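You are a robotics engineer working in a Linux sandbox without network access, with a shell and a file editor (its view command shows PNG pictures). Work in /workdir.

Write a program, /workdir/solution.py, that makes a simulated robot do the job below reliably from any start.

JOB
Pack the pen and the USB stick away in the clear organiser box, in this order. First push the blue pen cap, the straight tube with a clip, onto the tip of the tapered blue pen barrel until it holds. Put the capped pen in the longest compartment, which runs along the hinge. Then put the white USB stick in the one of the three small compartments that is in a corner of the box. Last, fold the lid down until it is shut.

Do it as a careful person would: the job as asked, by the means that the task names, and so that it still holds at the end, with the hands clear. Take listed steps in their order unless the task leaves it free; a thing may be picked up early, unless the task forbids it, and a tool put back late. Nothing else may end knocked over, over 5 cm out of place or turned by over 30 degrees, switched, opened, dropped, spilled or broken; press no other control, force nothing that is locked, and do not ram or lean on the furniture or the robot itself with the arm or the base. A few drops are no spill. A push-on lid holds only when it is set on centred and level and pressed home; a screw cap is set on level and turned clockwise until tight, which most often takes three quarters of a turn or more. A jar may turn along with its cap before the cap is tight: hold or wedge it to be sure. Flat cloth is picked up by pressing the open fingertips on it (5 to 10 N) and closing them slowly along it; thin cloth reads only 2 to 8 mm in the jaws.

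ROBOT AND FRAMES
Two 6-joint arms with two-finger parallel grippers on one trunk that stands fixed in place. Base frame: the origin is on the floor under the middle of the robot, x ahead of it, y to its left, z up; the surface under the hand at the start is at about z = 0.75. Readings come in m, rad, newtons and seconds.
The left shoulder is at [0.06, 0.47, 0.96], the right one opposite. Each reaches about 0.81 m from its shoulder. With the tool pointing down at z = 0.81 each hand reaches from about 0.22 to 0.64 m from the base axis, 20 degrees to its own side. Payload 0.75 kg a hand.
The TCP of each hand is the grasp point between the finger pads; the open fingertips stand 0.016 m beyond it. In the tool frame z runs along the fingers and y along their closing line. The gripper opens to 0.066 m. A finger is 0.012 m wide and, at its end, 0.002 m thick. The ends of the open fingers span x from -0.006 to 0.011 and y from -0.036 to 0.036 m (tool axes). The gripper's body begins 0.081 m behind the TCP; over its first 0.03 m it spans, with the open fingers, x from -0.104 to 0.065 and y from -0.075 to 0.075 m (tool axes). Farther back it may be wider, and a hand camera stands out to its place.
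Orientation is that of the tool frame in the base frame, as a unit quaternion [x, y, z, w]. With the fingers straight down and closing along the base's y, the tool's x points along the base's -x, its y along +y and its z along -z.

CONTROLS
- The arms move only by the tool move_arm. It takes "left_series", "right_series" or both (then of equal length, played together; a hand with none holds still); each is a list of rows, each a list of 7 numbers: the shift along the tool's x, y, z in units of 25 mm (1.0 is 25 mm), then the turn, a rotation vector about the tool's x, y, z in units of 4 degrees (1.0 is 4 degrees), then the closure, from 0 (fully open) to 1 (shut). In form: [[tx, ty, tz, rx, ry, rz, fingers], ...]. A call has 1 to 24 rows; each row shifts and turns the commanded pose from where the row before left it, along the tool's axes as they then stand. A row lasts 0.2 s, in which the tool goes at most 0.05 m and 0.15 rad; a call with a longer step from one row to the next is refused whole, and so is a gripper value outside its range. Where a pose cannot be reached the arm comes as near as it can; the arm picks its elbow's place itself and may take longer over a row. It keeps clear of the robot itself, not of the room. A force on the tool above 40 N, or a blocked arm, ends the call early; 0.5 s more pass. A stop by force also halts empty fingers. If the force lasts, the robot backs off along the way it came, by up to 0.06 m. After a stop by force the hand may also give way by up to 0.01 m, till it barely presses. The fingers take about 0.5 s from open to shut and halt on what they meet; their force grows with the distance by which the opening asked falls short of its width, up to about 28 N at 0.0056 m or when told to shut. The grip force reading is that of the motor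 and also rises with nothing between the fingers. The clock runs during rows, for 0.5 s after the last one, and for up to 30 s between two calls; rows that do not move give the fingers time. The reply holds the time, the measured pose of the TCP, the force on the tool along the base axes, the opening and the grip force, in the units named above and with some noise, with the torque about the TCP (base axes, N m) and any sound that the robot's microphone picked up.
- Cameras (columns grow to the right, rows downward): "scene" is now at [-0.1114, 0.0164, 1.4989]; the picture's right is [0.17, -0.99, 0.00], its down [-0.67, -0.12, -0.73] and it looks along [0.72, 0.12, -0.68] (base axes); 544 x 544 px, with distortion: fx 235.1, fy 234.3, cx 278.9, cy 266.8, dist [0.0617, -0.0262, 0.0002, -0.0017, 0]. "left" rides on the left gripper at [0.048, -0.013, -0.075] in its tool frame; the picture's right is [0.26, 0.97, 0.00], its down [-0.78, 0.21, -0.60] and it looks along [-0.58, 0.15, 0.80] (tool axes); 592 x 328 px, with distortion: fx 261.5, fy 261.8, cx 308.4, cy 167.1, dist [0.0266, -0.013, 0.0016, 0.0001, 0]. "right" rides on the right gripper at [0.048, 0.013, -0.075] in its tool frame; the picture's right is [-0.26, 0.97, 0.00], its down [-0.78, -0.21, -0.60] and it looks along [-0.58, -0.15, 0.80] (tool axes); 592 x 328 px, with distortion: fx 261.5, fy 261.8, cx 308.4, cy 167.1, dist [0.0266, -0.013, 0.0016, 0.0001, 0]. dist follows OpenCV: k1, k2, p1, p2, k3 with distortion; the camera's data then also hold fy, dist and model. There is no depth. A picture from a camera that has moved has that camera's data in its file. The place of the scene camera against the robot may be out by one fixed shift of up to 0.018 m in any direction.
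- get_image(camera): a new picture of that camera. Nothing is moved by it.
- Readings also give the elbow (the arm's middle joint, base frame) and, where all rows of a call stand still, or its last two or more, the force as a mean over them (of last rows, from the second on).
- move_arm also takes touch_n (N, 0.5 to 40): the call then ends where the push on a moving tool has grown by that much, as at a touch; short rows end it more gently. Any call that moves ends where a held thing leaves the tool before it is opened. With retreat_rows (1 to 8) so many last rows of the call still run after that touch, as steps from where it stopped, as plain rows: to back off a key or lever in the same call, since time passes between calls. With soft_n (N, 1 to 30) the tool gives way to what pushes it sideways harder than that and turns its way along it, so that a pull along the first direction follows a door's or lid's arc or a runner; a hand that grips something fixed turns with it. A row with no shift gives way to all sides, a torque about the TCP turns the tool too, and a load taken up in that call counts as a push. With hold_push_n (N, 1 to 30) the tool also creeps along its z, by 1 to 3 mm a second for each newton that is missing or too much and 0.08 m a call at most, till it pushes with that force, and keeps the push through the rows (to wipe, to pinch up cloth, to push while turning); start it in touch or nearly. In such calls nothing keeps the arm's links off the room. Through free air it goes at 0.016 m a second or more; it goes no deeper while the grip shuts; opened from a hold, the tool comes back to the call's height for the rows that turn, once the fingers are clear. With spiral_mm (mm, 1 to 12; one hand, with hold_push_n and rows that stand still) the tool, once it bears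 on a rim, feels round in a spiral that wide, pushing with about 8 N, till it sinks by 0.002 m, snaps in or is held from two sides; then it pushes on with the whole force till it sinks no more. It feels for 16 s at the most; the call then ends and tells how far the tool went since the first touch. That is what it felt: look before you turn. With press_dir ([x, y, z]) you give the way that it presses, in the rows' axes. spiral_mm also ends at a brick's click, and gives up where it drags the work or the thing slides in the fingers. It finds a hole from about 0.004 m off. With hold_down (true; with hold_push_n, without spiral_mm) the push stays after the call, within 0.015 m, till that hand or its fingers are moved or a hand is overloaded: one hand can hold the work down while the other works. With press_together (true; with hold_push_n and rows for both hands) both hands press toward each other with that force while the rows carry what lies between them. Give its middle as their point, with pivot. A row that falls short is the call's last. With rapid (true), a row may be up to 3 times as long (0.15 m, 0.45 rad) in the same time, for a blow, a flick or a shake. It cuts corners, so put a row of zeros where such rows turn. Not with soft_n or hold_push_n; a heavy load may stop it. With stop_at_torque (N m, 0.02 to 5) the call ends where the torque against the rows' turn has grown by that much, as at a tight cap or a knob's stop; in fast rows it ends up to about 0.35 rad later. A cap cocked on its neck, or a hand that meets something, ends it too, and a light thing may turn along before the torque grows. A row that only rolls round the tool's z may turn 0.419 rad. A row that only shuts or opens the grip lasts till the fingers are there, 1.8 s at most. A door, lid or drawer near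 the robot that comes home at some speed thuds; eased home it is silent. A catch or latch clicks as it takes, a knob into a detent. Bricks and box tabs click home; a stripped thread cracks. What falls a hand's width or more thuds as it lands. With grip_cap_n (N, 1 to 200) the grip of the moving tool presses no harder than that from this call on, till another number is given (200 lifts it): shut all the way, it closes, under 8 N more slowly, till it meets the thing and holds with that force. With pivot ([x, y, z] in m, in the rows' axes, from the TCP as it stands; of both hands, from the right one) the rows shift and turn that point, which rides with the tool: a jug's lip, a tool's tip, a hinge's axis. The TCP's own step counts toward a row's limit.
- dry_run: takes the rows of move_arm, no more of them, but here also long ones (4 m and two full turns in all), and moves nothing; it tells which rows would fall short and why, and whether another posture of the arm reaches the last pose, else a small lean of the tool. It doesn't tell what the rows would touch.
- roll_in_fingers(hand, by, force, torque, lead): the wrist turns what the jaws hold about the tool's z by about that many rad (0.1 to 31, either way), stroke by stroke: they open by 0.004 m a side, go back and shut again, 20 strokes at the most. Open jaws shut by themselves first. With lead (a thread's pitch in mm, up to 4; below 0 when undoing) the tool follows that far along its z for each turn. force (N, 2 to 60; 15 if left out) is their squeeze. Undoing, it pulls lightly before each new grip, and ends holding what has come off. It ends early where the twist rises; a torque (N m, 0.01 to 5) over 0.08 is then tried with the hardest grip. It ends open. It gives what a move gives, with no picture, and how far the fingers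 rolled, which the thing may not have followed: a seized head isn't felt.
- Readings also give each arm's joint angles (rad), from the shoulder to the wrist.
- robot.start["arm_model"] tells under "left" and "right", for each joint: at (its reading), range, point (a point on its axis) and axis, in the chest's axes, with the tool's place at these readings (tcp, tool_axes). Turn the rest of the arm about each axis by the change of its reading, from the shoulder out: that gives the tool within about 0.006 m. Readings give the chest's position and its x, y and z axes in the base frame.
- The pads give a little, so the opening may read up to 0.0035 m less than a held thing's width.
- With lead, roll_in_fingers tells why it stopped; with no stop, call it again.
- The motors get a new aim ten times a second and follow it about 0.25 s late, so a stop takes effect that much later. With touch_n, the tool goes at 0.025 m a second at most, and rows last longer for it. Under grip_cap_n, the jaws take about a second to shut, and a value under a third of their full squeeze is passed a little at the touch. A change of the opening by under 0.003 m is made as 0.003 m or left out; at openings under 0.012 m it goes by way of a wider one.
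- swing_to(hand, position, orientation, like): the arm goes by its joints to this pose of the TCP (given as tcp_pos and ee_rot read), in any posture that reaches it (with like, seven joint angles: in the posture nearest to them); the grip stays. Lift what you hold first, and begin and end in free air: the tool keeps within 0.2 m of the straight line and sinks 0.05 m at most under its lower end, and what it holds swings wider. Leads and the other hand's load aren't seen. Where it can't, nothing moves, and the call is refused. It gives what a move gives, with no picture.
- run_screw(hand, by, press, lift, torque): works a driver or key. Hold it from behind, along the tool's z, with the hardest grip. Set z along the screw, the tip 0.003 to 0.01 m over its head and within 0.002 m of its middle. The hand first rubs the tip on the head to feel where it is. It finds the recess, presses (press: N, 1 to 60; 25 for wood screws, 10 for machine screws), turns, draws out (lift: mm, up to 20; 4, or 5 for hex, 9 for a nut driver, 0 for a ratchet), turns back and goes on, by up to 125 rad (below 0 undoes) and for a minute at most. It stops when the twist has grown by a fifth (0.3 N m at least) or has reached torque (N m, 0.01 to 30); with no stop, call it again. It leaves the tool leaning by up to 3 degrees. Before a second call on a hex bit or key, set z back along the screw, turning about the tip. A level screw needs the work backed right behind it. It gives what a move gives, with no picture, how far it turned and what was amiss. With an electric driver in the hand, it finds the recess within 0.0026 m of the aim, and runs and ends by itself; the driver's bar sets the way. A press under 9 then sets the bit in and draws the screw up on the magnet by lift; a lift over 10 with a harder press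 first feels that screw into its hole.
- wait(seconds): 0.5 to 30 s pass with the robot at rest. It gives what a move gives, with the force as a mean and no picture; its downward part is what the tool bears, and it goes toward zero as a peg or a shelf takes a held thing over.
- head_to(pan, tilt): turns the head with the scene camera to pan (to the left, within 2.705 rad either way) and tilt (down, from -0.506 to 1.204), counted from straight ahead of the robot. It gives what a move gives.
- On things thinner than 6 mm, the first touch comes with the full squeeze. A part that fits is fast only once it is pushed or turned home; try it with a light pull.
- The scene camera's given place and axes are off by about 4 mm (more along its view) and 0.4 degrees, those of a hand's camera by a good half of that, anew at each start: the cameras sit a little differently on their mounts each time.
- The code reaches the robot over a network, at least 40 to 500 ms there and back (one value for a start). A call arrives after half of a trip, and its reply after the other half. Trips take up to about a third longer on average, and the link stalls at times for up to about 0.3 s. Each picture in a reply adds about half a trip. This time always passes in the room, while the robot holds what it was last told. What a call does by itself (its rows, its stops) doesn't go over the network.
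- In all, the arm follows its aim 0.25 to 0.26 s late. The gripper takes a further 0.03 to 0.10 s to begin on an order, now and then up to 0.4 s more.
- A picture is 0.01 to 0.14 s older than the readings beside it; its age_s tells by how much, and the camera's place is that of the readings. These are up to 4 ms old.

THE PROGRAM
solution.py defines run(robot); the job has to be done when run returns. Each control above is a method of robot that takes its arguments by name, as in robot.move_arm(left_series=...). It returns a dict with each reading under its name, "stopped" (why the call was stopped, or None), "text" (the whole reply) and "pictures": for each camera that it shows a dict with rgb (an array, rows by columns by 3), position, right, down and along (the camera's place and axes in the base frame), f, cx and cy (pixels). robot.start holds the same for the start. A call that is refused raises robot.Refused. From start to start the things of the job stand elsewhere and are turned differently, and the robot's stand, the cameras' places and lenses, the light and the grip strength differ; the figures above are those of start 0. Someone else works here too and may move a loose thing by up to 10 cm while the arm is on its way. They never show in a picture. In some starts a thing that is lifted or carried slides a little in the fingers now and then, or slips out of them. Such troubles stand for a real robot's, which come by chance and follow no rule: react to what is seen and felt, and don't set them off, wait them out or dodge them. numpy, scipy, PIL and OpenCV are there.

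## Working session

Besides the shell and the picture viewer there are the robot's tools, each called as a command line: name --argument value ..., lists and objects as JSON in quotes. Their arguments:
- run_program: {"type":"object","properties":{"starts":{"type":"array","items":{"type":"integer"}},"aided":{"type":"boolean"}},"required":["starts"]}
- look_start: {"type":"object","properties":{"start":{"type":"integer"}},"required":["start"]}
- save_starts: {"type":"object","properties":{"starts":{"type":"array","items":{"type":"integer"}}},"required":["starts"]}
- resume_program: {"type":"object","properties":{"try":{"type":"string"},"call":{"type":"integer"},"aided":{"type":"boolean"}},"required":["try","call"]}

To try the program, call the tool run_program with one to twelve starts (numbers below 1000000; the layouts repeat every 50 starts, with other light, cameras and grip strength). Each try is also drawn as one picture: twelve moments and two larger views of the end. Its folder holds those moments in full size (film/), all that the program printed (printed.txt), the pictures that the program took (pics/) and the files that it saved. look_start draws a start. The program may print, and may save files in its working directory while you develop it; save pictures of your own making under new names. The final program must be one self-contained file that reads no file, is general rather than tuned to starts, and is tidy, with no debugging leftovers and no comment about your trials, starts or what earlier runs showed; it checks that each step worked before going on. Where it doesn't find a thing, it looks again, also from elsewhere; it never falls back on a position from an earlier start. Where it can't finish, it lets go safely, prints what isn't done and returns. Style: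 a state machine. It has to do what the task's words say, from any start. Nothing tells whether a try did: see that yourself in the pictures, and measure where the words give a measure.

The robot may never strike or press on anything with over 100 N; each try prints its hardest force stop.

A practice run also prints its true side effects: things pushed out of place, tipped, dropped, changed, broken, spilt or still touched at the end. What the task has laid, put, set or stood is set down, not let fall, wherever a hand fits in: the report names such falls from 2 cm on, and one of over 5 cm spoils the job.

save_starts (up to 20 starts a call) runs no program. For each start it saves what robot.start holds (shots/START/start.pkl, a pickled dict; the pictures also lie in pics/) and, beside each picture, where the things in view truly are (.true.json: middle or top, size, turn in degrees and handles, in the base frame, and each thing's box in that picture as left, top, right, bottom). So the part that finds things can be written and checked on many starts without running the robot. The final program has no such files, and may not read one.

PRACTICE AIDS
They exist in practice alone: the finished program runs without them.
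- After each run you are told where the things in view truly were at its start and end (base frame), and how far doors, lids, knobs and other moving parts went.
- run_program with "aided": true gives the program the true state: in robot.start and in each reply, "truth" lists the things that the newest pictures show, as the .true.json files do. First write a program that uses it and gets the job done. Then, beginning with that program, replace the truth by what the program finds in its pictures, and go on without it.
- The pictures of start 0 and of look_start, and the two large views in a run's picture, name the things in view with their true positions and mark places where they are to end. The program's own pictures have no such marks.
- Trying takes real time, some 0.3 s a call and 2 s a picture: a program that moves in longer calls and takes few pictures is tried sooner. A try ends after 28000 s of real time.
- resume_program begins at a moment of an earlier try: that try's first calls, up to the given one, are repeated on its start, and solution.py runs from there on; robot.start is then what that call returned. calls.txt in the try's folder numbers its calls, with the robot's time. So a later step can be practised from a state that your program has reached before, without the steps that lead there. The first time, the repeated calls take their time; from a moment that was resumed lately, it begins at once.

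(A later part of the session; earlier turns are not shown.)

View /workdir/v/m.png

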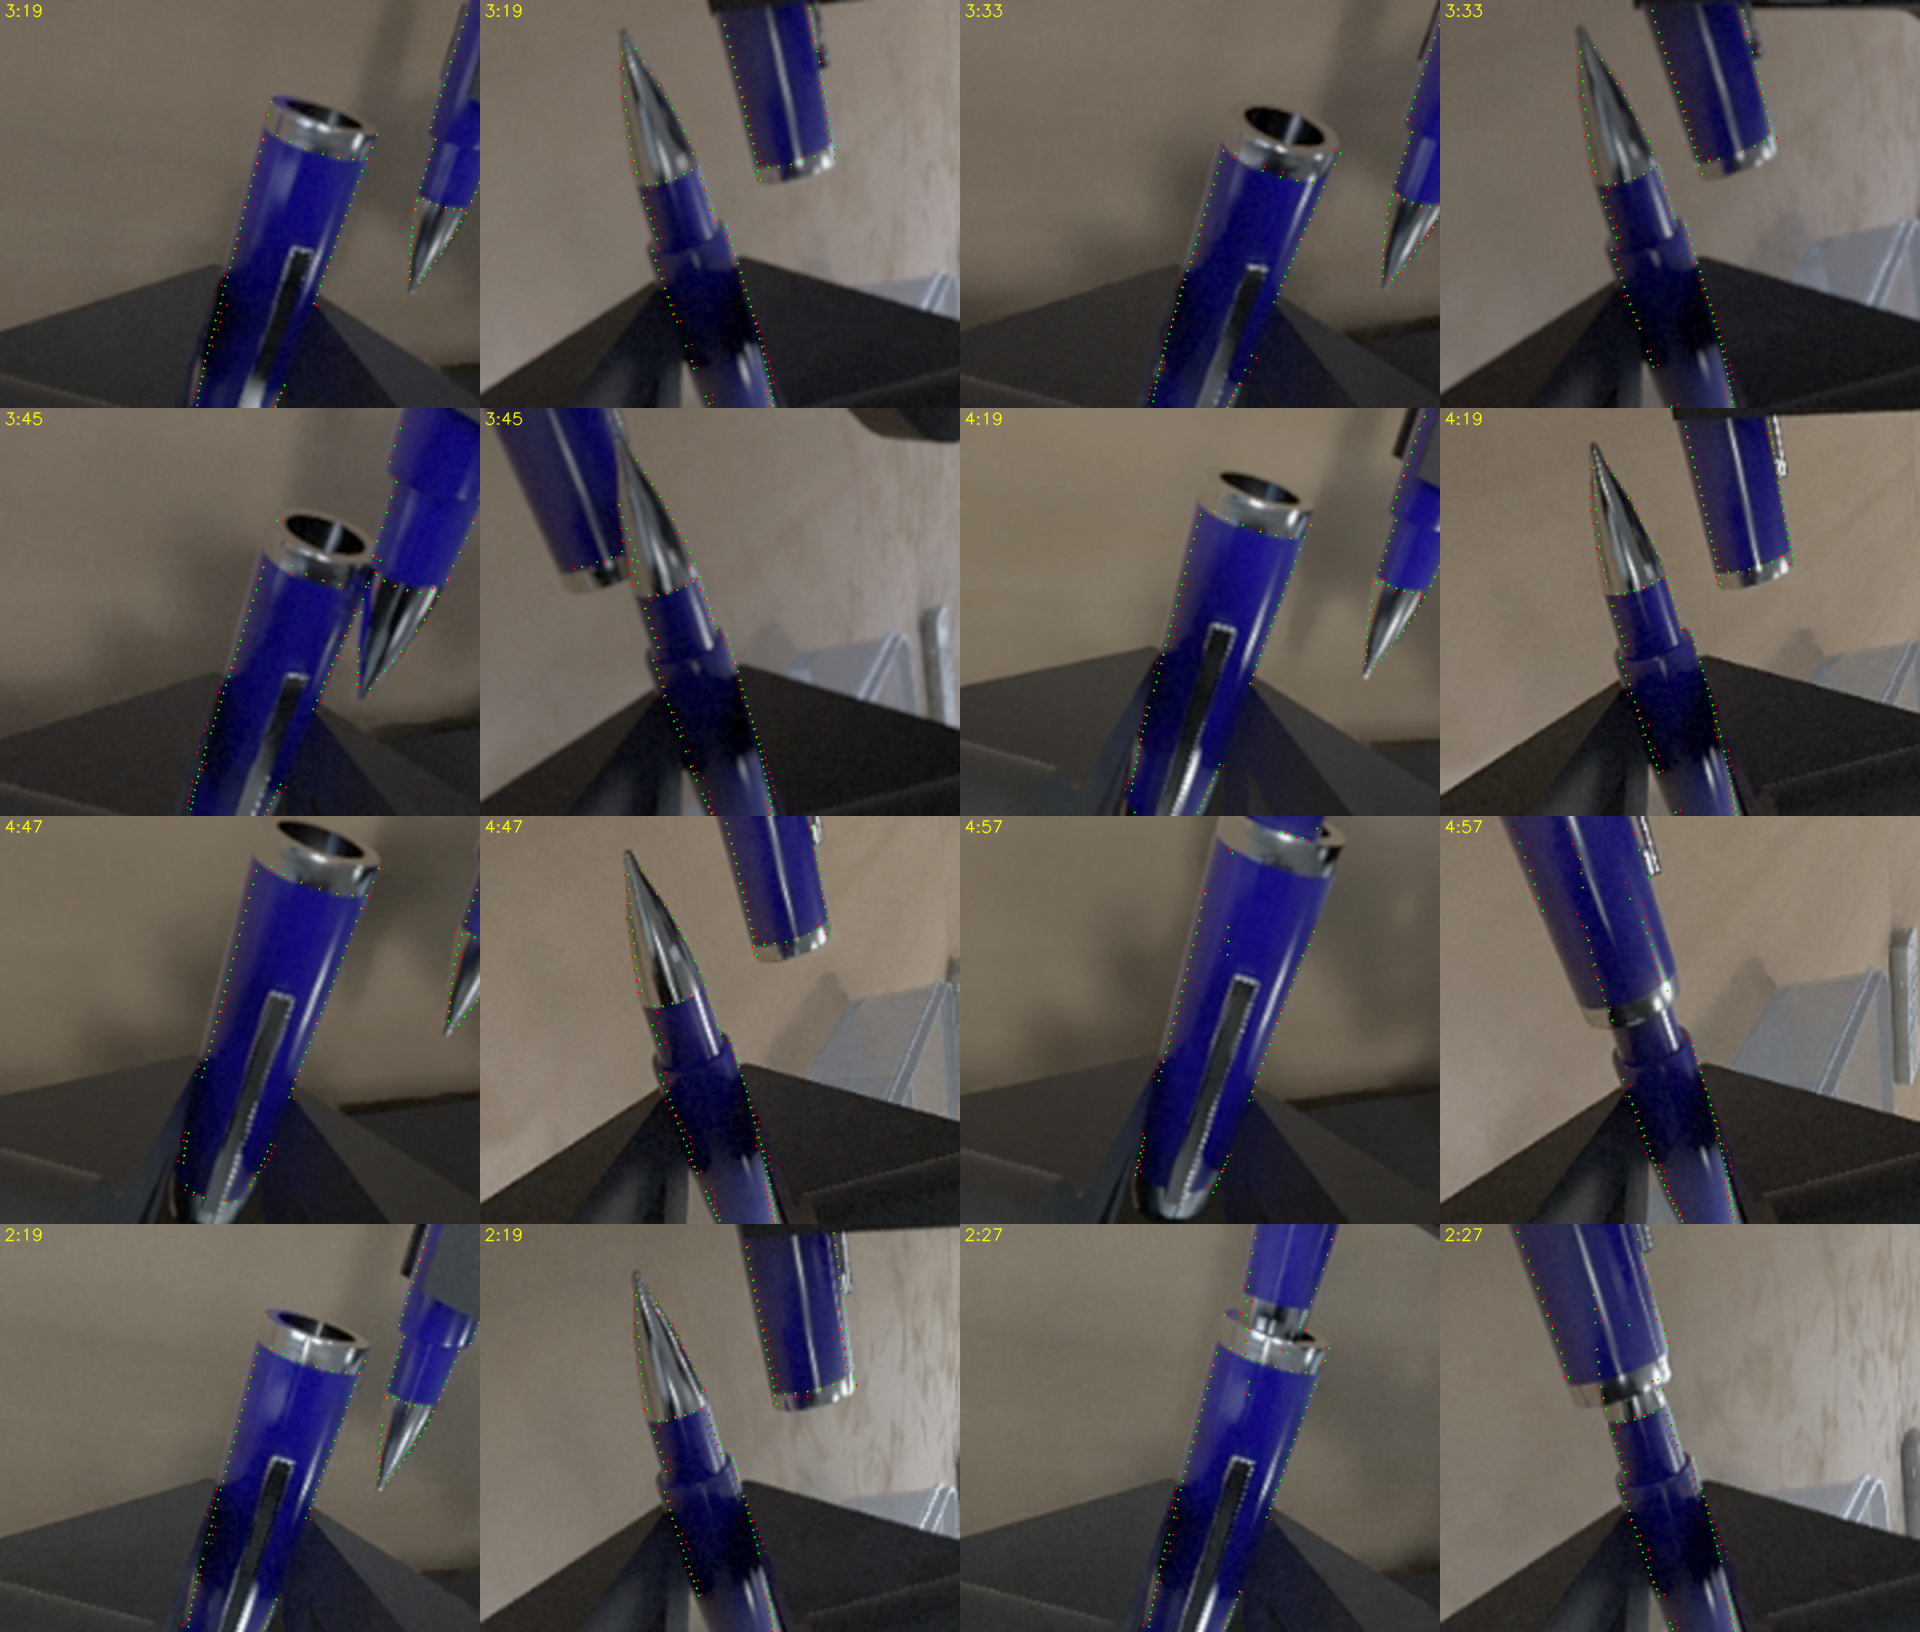

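```bash
cd /workdir; ls; wc -l src/*.py; cat src/a_base.py src/b_box.py
```

```text
__pycache__
boxm.pkl
cal.py
e.py
ea.py
err0.py
fit1.pkl
fit1.py
fit2.pkl
fit2.py
fit3.py
geo.py
ik1.py
kin.py
lib0.py
log9.pkl
mk.sh
mont.py
off.py
pics
rec.py
replay.py
runs
sh.py
shots
solution.py
src
st1.py
start0
t1.py
t10.py
t11.py
t12.py
t13.py
t14.py
t15.py
t16.py
t17.py
t18.py
t2.py
t3.py
t4.py
t5.py
t6.py
t7.py
t8.py
t9.py
tab.py
v
x1.py
  176 src/a_base.py
  166 src/b_box.py
  207 src/c_pieces.py
  293 src/d_rig.py
  126 src/e_plan.py
  544 src/f_job.py
 1512 total
"""Cap the pen, pack it and the USB stick in the organiser box, and shut the lid.

Lengths are in metres. A pose is a 4 x 4 matrix in the base frame. "As read" is what the motors
report; every other pose is corrected by a calibration made on the box at the start of the job.
"""
import contextlib
import enum
import itertools
import math

import cv2
import numpy as np
from scipy import ndimage
from scipy.optimize import least_squares
from scipy.spatial.transform import Rotation

TABLE = 0.75
UP = np.array([0.0, 0.0, 1.0])


class Setback(Exception):
    """A step did not work; the state machine decides how to go on."""


# ---------------------------------------------------------------- geometry

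def turn(vector):
    return cv2.Rodrigues(np.asarray(vector, float))[0]


def turn_vector(matrix):
    return Rotation.from_matrix(matrix).as_rotvec()


def unit(vector):
    vector = np.asarray(vector, float)
    return vector / np.linalg.norm(vector, axis=-1, keepdims=True)


def spin(axis, degrees):
    return turn(np.eye(3)["xyz".index(axis)] * math.radians(degrees))


def frame(position=(0, 0, 0), rotation=np.eye(3)):
    pose = np.eye(4)
    pose[:3, :3], pose[:3, 3] = rotation, position
    return pose


def flat_frame(x, y, yaw):
    return frame((x, y, TABLE), turn(UP * yaw))


def carry(pose, points):
    return np.asarray(points, float) @ pose[:3, :3].T + pose[:3, 3]


def shifted(pose, shift):
    return frame(pose[:3, 3] + shift, pose[:3, :3])


def gap(a, b):
    """Shift and turn, along the base axes, that take pose a to pose b."""
    return np.r_[b[:3, 3] - a[:3, 3], turn_vector(b[:3, :3] @ a[:3, :3].T)]


def bearing(direction):
    return math.degrees(math.atan2(direction[1], direction[0]))


def hand_pose(position, heading, roll=0.0, pitch=0.0):
    """Fingers down and tool x at the heading, then rolled about tool x and pitched about tool y."""
    return frame(position, spin("z", heading) @ spin("x", 180 + roll) @ spin("y", pitch))


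def backed(hand, distance):
    return hand @ frame((0, 0, -distance))


def between(a, b, part):
    change = part * gap(a, b)
    return frame(a[:3, 3] + change[:3], turn(change[3:]) @ a[:3, :3])


class Chain:
    """The kinematics of one arm."""

    def __init__(self, model, chest):
        self.used = [j for j, (low, high) in enumerate(model["range"]) if high > low]
        self.zero = np.array(model["at"])[self.used]
        self.low, self.high = np.array(model["range"])[self.used].T
        self.axes = unit(np.array(model["axis"])[self.used])
        self.points = np.array(model["point"])[self.used] + chest
        axes = Rotation.from_matrix(np.transpose(model["tool_axes"])).as_matrix()
        self.tool = frame(np.add(model["tcp"], chest), axes)

    def links(self, q):
        moved = [np.eye(4)]
        for axis, point, angle in zip(self.axes, self.points, q - self.zero):
            rotation = turn(axis * angle)
            moved.append(moved[-1] @ frame(point - rotation @ point, rotation))
        return moved

    def pose(self, q):
        return self.links(q)[-1] @ self.tool

    def jacobian(self, q, point):
        links = self.links(q)
        axes = [link[:3, :3] @ axis for link, axis in zip(links, self.axes)]
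        points = [carry(link, on_axis) for link, on_axis in zip(links, self.points)]
        return np.vstack([np.cross(axes, point - points).T, np.transpose(axes)])

    def solve(self, goal, q):
        """The joint angles near q that give the pose, or None."""
        for _ in range(40):
            pose = self.pose(q)
            miss = gap(pose, goal)
            if np.abs(miss).max() < 1e-6:
                return q
            jac = self.jacobian(q, pose[:3, 3])
            step = np.linalg.solve(jac.T @ jac + 1e-6 * np.eye(6), jac.T @ miss)
            q = q + step * min(1.0, 0.3 / np.abs(step).max())
        return None


# ---------------------------------------------------------------- pictures

class View:
    """A picture with the pose of its camera (x right, y down, z along the view)."""

    def __init__(self, picture, arm=None):
        self.arm = arm
        self.rgb = np.asarray(picture["rgb"], np.float32)
        self.lens = np.array([[picture["f"], 0, picture["cx"]],
                              [0, picture.get("fy", picture["f"]), picture["cy"]], [0, 0, 1]])
        self.dist = np.array(picture.get("dist", np.zeros(5)), float)
        axes = np.transpose([picture["right"], picture["down"], picture["along"]])
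        self.as_read = frame(picture["position"], Rotation.from_matrix(axes).as_matrix())
        self.pose = self.as_read

    def pixels(self, local):
        depth = np.maximum(local[..., 2], 1e-3)
        x, y = local[..., 0] / depth, local[..., 1] / depth
        k1, k2, p1, p2, k3 = self.dist
        r2 = np.minimum(x * x + y * y, 2.5)
        scale = 1 + r2 * (k1 + r2 * (k2 + r2 * k3))
        plane = np.stack([x * scale + 2 * p1 * x * y + p2 * (r2 + 2 * x * x),
                          y * scale + 2 * p2 * x * y + p1 * (r2 + 2 * y * y)], -1)
        return plane * self.lens.diagonal()[:2] + self.lens[:2, 2]

    def project(self, points, pose=None):
        pose = self.pose if pose is None else pose
        return self.pixels((np.asarray(points) - pose[:3, 3]) @ pose[:3, :3])

    def rays(self, pixels):
        plane = cv2.undistortPoints(np.array(pixels, float).reshape(-1, 1, 2), self.lens, self.dist)
        return unit(np.c_[plane[:, 0], np.ones(len(plane))] @ self.pose[:3, :3].T)

    def on_level(self, pixels, height):
        rays = self.rays(pixels)
        return self.pose[:3, 3] + rays * ((height - self.pose[2, 3]) / rays[:, 2:])

    def ridges(self):
        """How much thin lines stand out brighter than their surroundings."""
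        blue = cv2.GaussianBlur(self.rgb[..., 2], (0, 0), 0.7)
        ground = cv2.morphologyEx(blue, cv2.MORPH_OPEN, cv2.getStructuringElement(cv2.MORPH_ELLIPSE, (7, 7)))
        return np.minimum((blue - ground) / (ground + 0.5 * blue.mean()), 0.2)


def warmth(rgb):
    return (rgb[..., 0] - rgb[..., 2]) / (rgb[..., 0] + rgb[..., 2] + 20)


def sample(image, pixels, outside=0.0):
    return ndimage.map_coordinates(image, [pixels[..., 1], pixels[..., 0]], order=1, cval=outside)


# ---------------------------------------------------------------- the box
# Its frame: origin on the table under its middle, x toward the hinge, y along the hinge.

BOX_HALF = np.array([0.098, 0.1705])
RIM = 0.054
HINGE = np.array([0.104, 0.0, 0.053])
FLOOR = 0.002
LID_LENGTH = 0.2
LID_DEPTH = 0.013
SHUT_HEIGHT = 0.064
LONG_COMPARTMENT = np.array([[-0.001, -0.1675], [0.095, 0.0635]])
CORNER_COMPARTMENT = np.array([[-0.089, -0.167], [-0.003, -0.085]])


def lid_frame(box, angle):
    """Origin on the hinge, x out of the lid's outer face, z toward its free edge."""
    return box @ frame(HINGE, spin("y", angle - 90))


def box_lines():
    """Points on the box's bright lines, their directions, and how well each line marks a place."""
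    straight = [((-0.095, -0.15), (-0.095, 0.15), 0.3), ((0.099, -0.15), (0.099, 0.15), 0.0),
                ((-0.07, 0.17), (0.08, 0.17), 0.3), ((-0.07, -0.17), (0.08, -0.17), 0.3),
                ((-0.0025, -0.16), (-0.0025, 0.06), 1.0), ((-0.08, 0.0656), (0.085, 0.0656), 1.0),
                ((-0.08, -0.0836), (-0.01, -0.0836), 1.0), ((-0.08, -0.0038), (-0.01, -0.0038), 1.0)]
    rows = []
    for a, b, trust in straight:
        for point in np.linspace(a, b, round(math.dist(a, b) / 0.008)):
            rows.append([*point, RIM, *unit(np.subtract(b, a)), 0, trust])
    for x in (-0.0607, 0.0655):
        for y in (-0.135, 0.135):
            for angle in np.arange(12) * math.pi / 6:
                c, s = math.cos(angle), math.sin(angle)
                rows.append([x + 0.0136 * c, y + 0.0136 * s, 0.003, -s, c, 0, 1.0])
    rows = np.array(rows)
    return rows[:, :3], rows[:, 3:6], rows[:, 6]


BOX_POINTS, BOX_DIRECTIONS, BOX_TRUST = box_lines()


class BoxMatch:
    """The bright lines of a picture that lie within reach (pixels) of where the box's should be."""

    def __init__(self, view, box, reach):
        self.view = view
        pixels = view.project(carry(box, BOX_POINTS))
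        along = unit(view.project(carry(box, BOX_POINTS + 1e-3 * BOX_DIRECTIONS)) - pixels)
        across = along[:, ::-1] * [-1, 1]
        steps = np.arange(-reach, reach + 0.01, 0.25)
        line, ridges = pixels[:, None] + steps[:, None] * across[:, None], view.ridges()
        strength = np.mean([sample(ridges, line + k * along[:, None]) for k in (-1, 0, 1)], 0)
        best = (strength * np.exp(-0.5 * (steps / reach) ** 2)).argmax(1)
        found = (strength.max(1) > 0.035) & (best > 0) & (best < len(steps) - 1) & (BOX_TRUST > 0)
        self.points, self.weighted = BOX_POINTS[found], (across * BOX_TRUST[:, None])[found]
        self.pixels = (pixels + steps[best, None] * across)[found]

    def misses(self, box, camera):
        return ((self.view.project(carry(box, self.points), camera) - self.pixels) * self.weighted).sum(1)

    def support(self, box):
        """How many of the matched points agree with this pose of the box."""
        misses = self.misses(box, self.view.pose) / np.linalg.norm(self.weighted, axis=1)
        return int((np.abs(misses) < 0.8).sum())


def robust_fit(misses, start):
    return least_squares(misses, start, loss="soft_l1", f_scale=0.5, x_scale="jac", max_nfev=30).x


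def find_box(view):
    """The box's x, y and yaw from a picture of the whole table, and how many points support it."""
    cell, half = 0.003, 66
    xs, ys = np.arange(0.1, 0.9, cell), np.arange(-0.55, 0.55, cell)
    grid = np.stack([*np.meshgrid(xs, ys, indexing="ij"), np.full((len(xs), len(ys)), TABLE + RIM)], -1)
    plan = sample(np.minimum(view.ridges(), 0.08), view.project(grid)).astype(np.float32)
    best = (-np.inf, None)
    for yaw in np.radians(np.arange(-60, 61, 2)):
        cells = np.round(BOX_POINTS[BOX_POINTS[:, 2] == RIM] @ turn(UP * yaw).T / cell).astype(int) + half
        lines = np.zeros((2 * half + 1,) * 2, np.float32)
        lines[cells[:, 0], cells[:, 1]] = 1
        pattern = cv2.GaussianBlur(lines, (0, 0), 1.2) - cv2.GaussianBlur(lines, (0, 0), 5)
        _, score, _, (j, i) = cv2.minMaxLoc(cv2.matchTemplate(plan, pattern, cv2.TM_CCORR))
        if score > best[0]:
            best = (score, np.array([xs[i + half], ys[j + half], yaw]))
    return refit_box(view, best[1])


def refit_box(view, place):
    for reach in (3, 2):
        match, start = BoxMatch(view, flat_frame(*place), reach), place
        place = robust_fit(lambda p: np.r_[match.misses(flat_frame(*p), view.pose), (p - start) * 10], start)
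    return place, match.support(flat_frame(*place))


def aim_at_box(view, box, spread):
    """Correct a hand picture's camera pose, wrong by up to spread degrees, till the box fits."""
    ridges = cv2.GaussianBlur(np.minimum(view.ridges(), 0.12), (0, 0), 2.0)
    ridges -= cv2.GaussianBlur(ridges, (0, 0), 8.0)
    fine, coarse = np.arange(-spread, spread + 0.1, 0.75), np.arange(-spread, spread + 0.1, 2.0)
    turns = np.radians(np.stack(np.meshgrid(fine, fine, coarse), -1).reshape(-1, 3))
    turns = Rotation.from_rotvec(turns).as_matrix()
    local = carry(np.linalg.inv(view.pose) @ box, BOX_POINTS)
    scores = np.concatenate([sample(ridges, view.pixels(local @ part)).sum(1) for part in np.array_split(turns, 8)])
    start = view.pose @ frame(rotation=turns[scores.argmax()])
    change = np.zeros(6)
    view.pose = start
    for reach in (7, 5, 3):
        match = BoxMatch(view, box, reach)
        change = robust_fit(lambda c: np.r_[match.misses(box, start @ frame(c[:3], turn(c[3:]))), c * 30], change)
        view.pose = start @ frame(change[:3], turn(change[3:]))
    return match


def lid_angle(view, box):
    """The angle at which the lid's outline best parts bare table from table seen through the lid."""
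    rows = [[y, z, np.sign(y), 0] for y in (-0.17, 0.17) for z in np.arange(0.06, 0.19, 0.008)]
    rows = np.array(rows + [[y, LID_LENGTH, 0, 1] for y in np.arange(-0.15, 0.151, 0.01)])
    angles = np.arange(20, 140)
    outside, inside = (view.project([carry(lid_frame(box, angle), np.insert(rows[:, :2] + way * rows[:, 2:], 0, 0.005, 1))
                                     for angle in angles]) for way in (0.008, -0.006))
    rgb = cv2.GaussianBlur(view.rgb, (0, 0), 0.8)
    warmer, darker = (sample(image, outside) - sample(image, inside) for image in (warmth(rgb), -rgb[..., 2]))
    scores = ndimage.gaussian_filter1d(((warmer > 0.04) & (darker > 0)).mean(1), 1.5)
    return int(angles[scores.argmax()]), scores.max()


def block(pose, low, high):
    return np.linalg.inv(pose @ frame(np.add(low, high) / 2)), np.subtract(high, low) / 2


class Room:
    """The box, its lid and the robot's stand, as blocks to keep clear of."""

    WALLS = [(-0.098, -0.17, -0.092, 0.17), (0.096, -0.17, 0.101, 0.17), (-0.098, -0.1715, 0.1, -0.167),
             (-0.098, 0.167, 0.1, 0.1715), (-0.0035, -0.17, -0.001, 0.066), (-0.095, 0.0645, 0.1, 0.0667),
             (-0.095, -0.085, -0.002, -0.0825), (-0.095, -0.005, -0.002, -0.0027)]
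    # The upright lid topples at a touch, so its face, side rims and latch edge are padded.
    LID_GUARD = [(0.0, -0.17, 0.17, 0.0, 0.2), (-0.01, -0.18, -0.155, 0.0, 0.2), (-0.01, 0.155, 0.18, 0.0, 0.2),
                 (-0.02, -0.18, 0.18, 0.185, 0.222)]

    def __init__(self, place, lid):
        self.place, self.box, self.lid = place, flat_frame(*place), lid
        hinged = lid_frame(self.box, lid)
        stand = block(np.eye(4), (-0.4, -0.7, 0.0), (0.165, 0.7, 0.83))
        walls = [block(self.box, (x0, y0, 0), (x1, y1, RIM + 0.001)) for x0, y0, x1, y1 in self.WALLS]
        guard = [block(hinged, (x, y0, z0), (0.05, y1, z1)) for x, y0, y1, z0, z1 in self.LID_GUARD]
        self.inverses, self.halves = map(np.array, zip(stand, *walls, *guard))
        self.hulls = [stand, block(self.box, (*-BOX_HALF, 0), (*BOX_HALF, RIM)),
                      block(hinged, (0, -BOX_HALF[1], 0), (LID_DEPTH, BOX_HALF[1], LID_LENGTH))]

    def clearance(self, points):
        local = points @ self.inverses[:, :3, :3].swapaxes(1, 2) + self.inverses[:, None, :3, 3]
        beyond = np.abs(local) - self.halves[:, None]
        return (np.linalg.norm(np.maximum(beyond, 0), axis=-1) + np.minimum(beyond.max(-1), 0)).min()

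    def hides(self, eye, points):
        """Which of the points lie in or behind the box, the lid or the stand."""
        hidden = np.zeros(points.shape[:-1], bool)
        for inverse, half in self.hulls:
            start = carry(inverse, eye)
            ray = carry(inverse, points) - start + 1e-9
            a, b = (-half - 0.006 - start) / ray, (half + 0.006 - start) / ray
            hidden |= np.maximum(np.minimum(a, b).max(-1), 0) < np.minimum(np.maximum(a, b).min(-1), 1)
        return hidden
```

```bash
cd /workdir; cat src/c_pieces.py
```

```text
# ---------------------------------------------------------------- the loose pieces
# A piece's frame: origin in its middle, x toward its head (the cap's mouth, the barrel's tip,
# the stick's plug, the pen's barrel), z up as it lies.

WOOD = np.array([130.0, 105.0, 80.0])


def blueness(rgb):
    return np.clip(((rgb[..., 2] - rgb[..., :2].max(-1)) / (rgb[..., 2] + 12) - 0.08) / 0.36, 0, 1)


def coolness(rgb):
    """A laxer test for blue, for pieces that are only a few pixels wide."""
    return np.clip(0.45 + 3 * (rgb[..., 2] - rgb[..., 0]) / (rgb[..., 2] + rgb[..., 0] + 10), 0, 1)


def whiteness(rgb):
    return np.clip(np.minimum(rgb[..., 1:].min(-1) - 0.6 * rgb[..., 0], rgb[..., 1] - 80) / 50, 0, 1)


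class Piece:
    """A kind of loose thing. Profiles list x and half width, in mm, of its coloured parts and its metal head."""

    def __init__(self, name, length, height, grip_at, profile, metal=()):
        self.name, self.length, self.height, self.grip_at = name, length, height, grip_at
        self.profile, self.metal = np.array(profile) / 1000, np.array(metal).reshape(-1, 2) / 1000
        self.span = self.profile[[0, -1], 0]
        self.width = 2 * np.interp(grip_at, *self.profile.T)
        self.girth = 2 * np.interp(np.linspace(*self.span), *self.profile.T).mean()
        self.is_round = self.width < 1.2 * height

    def body(self):
        """Points on the piece's surface, for keeping it clear of other things."""
        return np.array([[x, y * self.width / 2, z * self.height / 2] for x in np.linspace(-0.5, 0.5, 12) * self.length
                         for y, z in ((1, 0), (-1, 0), (0, 1), (0, -1))])

    def axis(self, pose):
        return carry(pose, np.outer((-0.5, 0.5), (self.length, 0, 0)))

    def outline(self, eye):
        """Points on a round piece's edge as seen from the eye, their outward directions, and which are metal."""
        near, along = unit(eye * [0, 1, 1]), np.array([1.0, 0, 0])
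        side = np.cross(near, along)
        rows = [[*(x * along + radius * (math.sin(a) * side + math.cos(a) * near)), *way * along, False]
                for (x, radius), way in zip(self.profile[[0, -1]], (-1, 1)) for a in np.linspace(-0.8, 0.8, 6)]
        for profile in (self.profile, self.metal):
            rows += [[*(x * along + way * np.interp(x, *profile.T) * side), *way * side, profile is self.metal]
                     for x in np.arange(profile[0, 0] + 0.001, profile[-1, 0], 0.0015) for way in (-1, 1)]
        rows = np.array(rows)
        return rows[:, :3], rows[:, 3:6], rows[:, 6] > 0


CAP = Piece("pen cap", 0.062, 0.0136, -0.004, [(-20.8, 5.8), (-16, 6.3), (-10, 6.6), (27.2, 6.6)],
            metal=[(27.2, 6.8), (30.5, 6.8)])
BARREL = Piece("pen barrel", 0.076, 0.012, -0.004,
               [(-33.5, 3.3), (-26, 4.7), (-18, 5.4), (-10, 5.8), (2, 5.8), (11.6, 5.6), (11.8, 4.4), (20.8, 4.2)],
               metal=[(21, 4.1), (25, 3.7), (30, 2.5), (35, 1.0), (36.5, 0.6)])
PEN = Piece("capped pen", 0.112, 0.0136, -0.008,
            [(-45.8, 5.8), (-35, 6.6), (2.2, 6.6), (6.1, 5.6), (28, 5.8), (44, 4.7), (51.5, 3.3)])
STICK = Piece("USB stick", 0.061, 0.011, -0.003,
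              [(-30.5, 4), (-28, 8.5), (-24, 11.3), (-19, 12), (9, 12), (14, 11.3), (18, 8.5), (20.5, 4)])
CAP_IN_PEN = frame((-0.025, 0, 0))
BARREL_IN_PEN = frame((0.018, 0, 0), spin("z", 180))


def balanced(view, points):
    """The picture with its light evened out, so that the bare table at the points has its usual colour."""
    pixels = view.project(points)
    colours = np.stack([sample(view.rgb[..., c], pixels) for c in range(3)], -1)
    wooden = colours[colours[:, 0] > 1.1 * colours[:, 2] + 4]
    return view.rgb * (WOOD / np.median(wooden, 0) if len(wooden) > 20 else 1)


def table_grid(low, high, cell):
    xs, ys = np.arange(low[0], high[0], cell), np.arange(low[1], high[1], cell)
    return np.stack([*np.meshgrid(xs, ys, indexing="ij"), np.full((len(xs), len(ys)), TABLE + 0.007)], -1)


class Patch:
    """A patch of a piece's colour on the table."""

    def __init__(self, points, cell):
        self.axis = np.linalg.eigh(np.cov(points.T))[1][:, -1]
        low, high = np.percentile((points - points.mean(0)) @ self.axis, [0.3, 99.7])
        self.centre = points.mean(0) + self.axis * (low + high) / 2
        self.length = high - low + cell
        self.girth = len(points) * cell ** 2 / self.length

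    def misfit(self, piece):
        """Under 1 where the patch has the size of the piece."""
        return math.hypot((self.length - np.ptp(piece.span)) / 0.006, (self.girth / piece.girth - 1) / 0.2)


def find_patches(view, piece, low, high, room):
    """The patches of the piece's colour between two corners on the table."""
    cell = 0.0006 if view.arm else 0.0015
    grid = table_grid(low, high, cell)
    rgb = balanced(view, grid[::8, ::8].reshape(-1, 3))
    tint = whiteness if not piece.is_round else blueness if view.arm else coolness
    mask = sample(tint(cv2.GaussianBlur(rgb, (0, 0), 0.6)), view.project(grid)) > 0.45
    if tint is not blueness:
        mask[mask] = ~room.hides(view.pose[:3, 3], grid[mask])
    operation, radius = (cv2.MORPH_CLOSE, 0.0035) if piece.is_round else (cv2.MORPH_OPEN, 0.0075)
    disc = cv2.getStructuringElement(cv2.MORPH_ELLIPSE, (round(radius / cell) * 2 + 1,) * 2)
    labels, _ = ndimage.label(cv2.morphologyEx(mask.astype(np.uint8), operation, disc))
    patches = []
    for label, part in enumerate(ndimage.find_objects(labels), 1):
        points = grid[part][labels[part] == label]
        if 0.3 < len(points) * cell ** 2 / (np.ptp(piece.span) * piece.girth) < 3:
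            patches.append(Patch(points, cell))
    return patches


def lying_pose(view, piece, patch):
    """The piece's pose. Of the patch's two ends, one has more bare metal beyond it than the other."""
    stubs = piece.length / 2 + piece.span * [1, -1]
    beyond = patch.length / 2 + np.linspace(stubs.min() + 0.002, stubs.max() - 0.001, 8)
    rgb = balanced(view, table_grid(patch.centre - 0.06, patch.centre + 0.06, 0.004).reshape(-1, 3))
    wood = [np.mean([sample(warmth(rgb), view.project(patch.centre + way * beyond[:, None] * patch.axis + side))
                     for side in np.outer([-0.001, 0, 0.001], np.cross(UP, patch.axis))]) for way in (1, -1)]
    head = patch.axis * (1 if (wood[0] < wood[1]) == (stubs[1] > stubs[0]) else -1)
    middle = patch.centre - head * piece.span.mean()
    return frame((*middle[:2], TABLE + piece.height / 2), spin("z", bearing(head)))


class OutlineMatch:
    """The edges in a picture that lie within reach (pixels) of the outline of a round piece at this pose.

    With search, the outline is first slid by up to that many pixels to where it fits the blue best,
    leaving out the line (two points) along which another blue piece lies.
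    """

    def __init__(self, view, piece, pose, reach, search=0, other=None):
        self.view = view
        rgb = cv2.GaussianBlur(view.rgb, (0, 0), 0.6)
        points, outward, metal = piece.outline(carry(np.linalg.inv(pose), view.pose[:3, 3]))
        pixels = view.project(carry(pose, points))
        along = unit(view.project(carry(pose, points + [0.001, 0, 0])) - pixels)
        across = along[:, ::-1] * [-1, 1]
        across *= np.sign(((view.project(carry(pose, points + 0.001 * outward)) - pixels) * across).sum(1))[:, None]
        sides = outward[:, 0] == 0
        normals = np.where(sides[:, None], across, along * outward[:, :1])
        if search:
            blue = blueness(rgb)
            if other is not None:
                cv2.line(blue, *view.project(other).round().astype(int).tolist(), 0.0, 52)
            shifts = np.mgrid[-search:search + 1:2, -search:search + 1:2].reshape(2, -1).T
            inner, outer = (sample(blue, (pixels + way * normals)[~metal] + shifts[:, None], np.nan) for way in (-2.5, 2.5))
            fits = np.nansum((inner - outer) * np.where(sides, 1, 2)[~metal], 1)
            pixels = pixels + shifts[(fits * np.exp(-(shifts ** 2).sum(1) / (2 * search) ** 2)).argmax()]
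        steps = np.arange(-reach - 2, reach + 2.01, 0.25)
        colours = np.stack([sample(rgb[..., c], pixels + steps[:, None, None] * normals, np.nan) for c in range(3)], -1)
        ground = colours[-4:].mean(0)
        unlike = np.linalg.norm(colours - ground, axis=-1) / (0.3 * np.linalg.norm(ground, axis=-1) + 10)
        inside = np.where(metal, np.minimum(unlike, 1), blueness(colours))
        strength = np.nan_to_num(-ndimage.gaussian_filter1d(inside, 4, axis=0, order=1, mode="nearest"))
        best = (strength * np.exp(-0.3 * (steps[:, None] / reach) ** 2)).argmax(0)
        found = (strength.max(0) > 0.025) & (np.abs(steps[best]) < reach) & np.isfinite(inside).all(0)
        self.points, self.normals, self.sides = points[found], normals[found], sides[found]
        self.pixels = (pixels + steps[best, None] * normals)[found]

    def misses(self, pose, swell):
        """In pixels. Swell is how much wider blur makes the piece look."""
        return ((self.view.project(carry(pose, self.points)) - self.pixels) * self.normals).sum(1) + swell * self.sides

    def support(self, pose, swell):
        return int((np.abs(self.misses(pose, swell)) < 1.2).sum())


def fit_pair(views):
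    """Fit how two arms hold their pieces to a picture from each hand; both pictures show both pieces.

    Returns the grips, and the shift from where the second arm has its hand to where the first sees it.
    """
    arms = list(views)
    pairs = list(itertools.product(range(2), repeat=2))
    doubt = np.r_[[0.004, 0.0006, 0.002, 0.09, 0.012] * 2, [0.004] * 3, [1.5] * 4]
    pads = frame((0, 0, TIP - 0.006))

    def grip(x, holder):
        change = x[5 * holder:][:5]
        return pads @ frame(change[:3], turn([0, *change[3:]])) @ np.linalg.inv(pads) @ arms[holder].grip

    def pose(x, holder, seer):
        return shifted(views[arms[holder]].hand @ grip(x, holder), x[10:13] * (holder - seer))

    def misses(x):
        parts = [0.5 * match.misses(pose(x, *pair), x[13 + pairs.index(pair)]) for pair, match in matches.items()]
        return np.concatenate([*parts, 0.5 * x / doubt])

    x, matches = np.zeros(len(doubt)), {}
    for reach, own, across in ((6, 30, None), (5, 0, 40), (5, 0, 0), (3, 0, 0)):
        for holder, seer in pairs:
            search = own if holder == seer else across
            if search is not None:
                other = None if holder == seer else arms[seer].held.axis(pose(x, seer, seer))
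                matches[holder, seer] = OutlineMatch(views[arms[seer]], arms[holder].held, pose(x, holder, seer),
                                                     reach, search, other)
        x = robust_fit(misses, x)
    supports = [matches[pair].support(pose(x, *pair), x[13 + k]) for k, pair in enumerate(pairs)]
    print("DBG grips", (x[:13] * 1000).round(1), x[13:].round(1), supports)
    DEBUG.append([(match, pose(x, *pair)) for pair, match in matches.items()])
    return [grip(x, 0), grip(x, 1)], x[10:13], min(supports)


DEBUG = []
```

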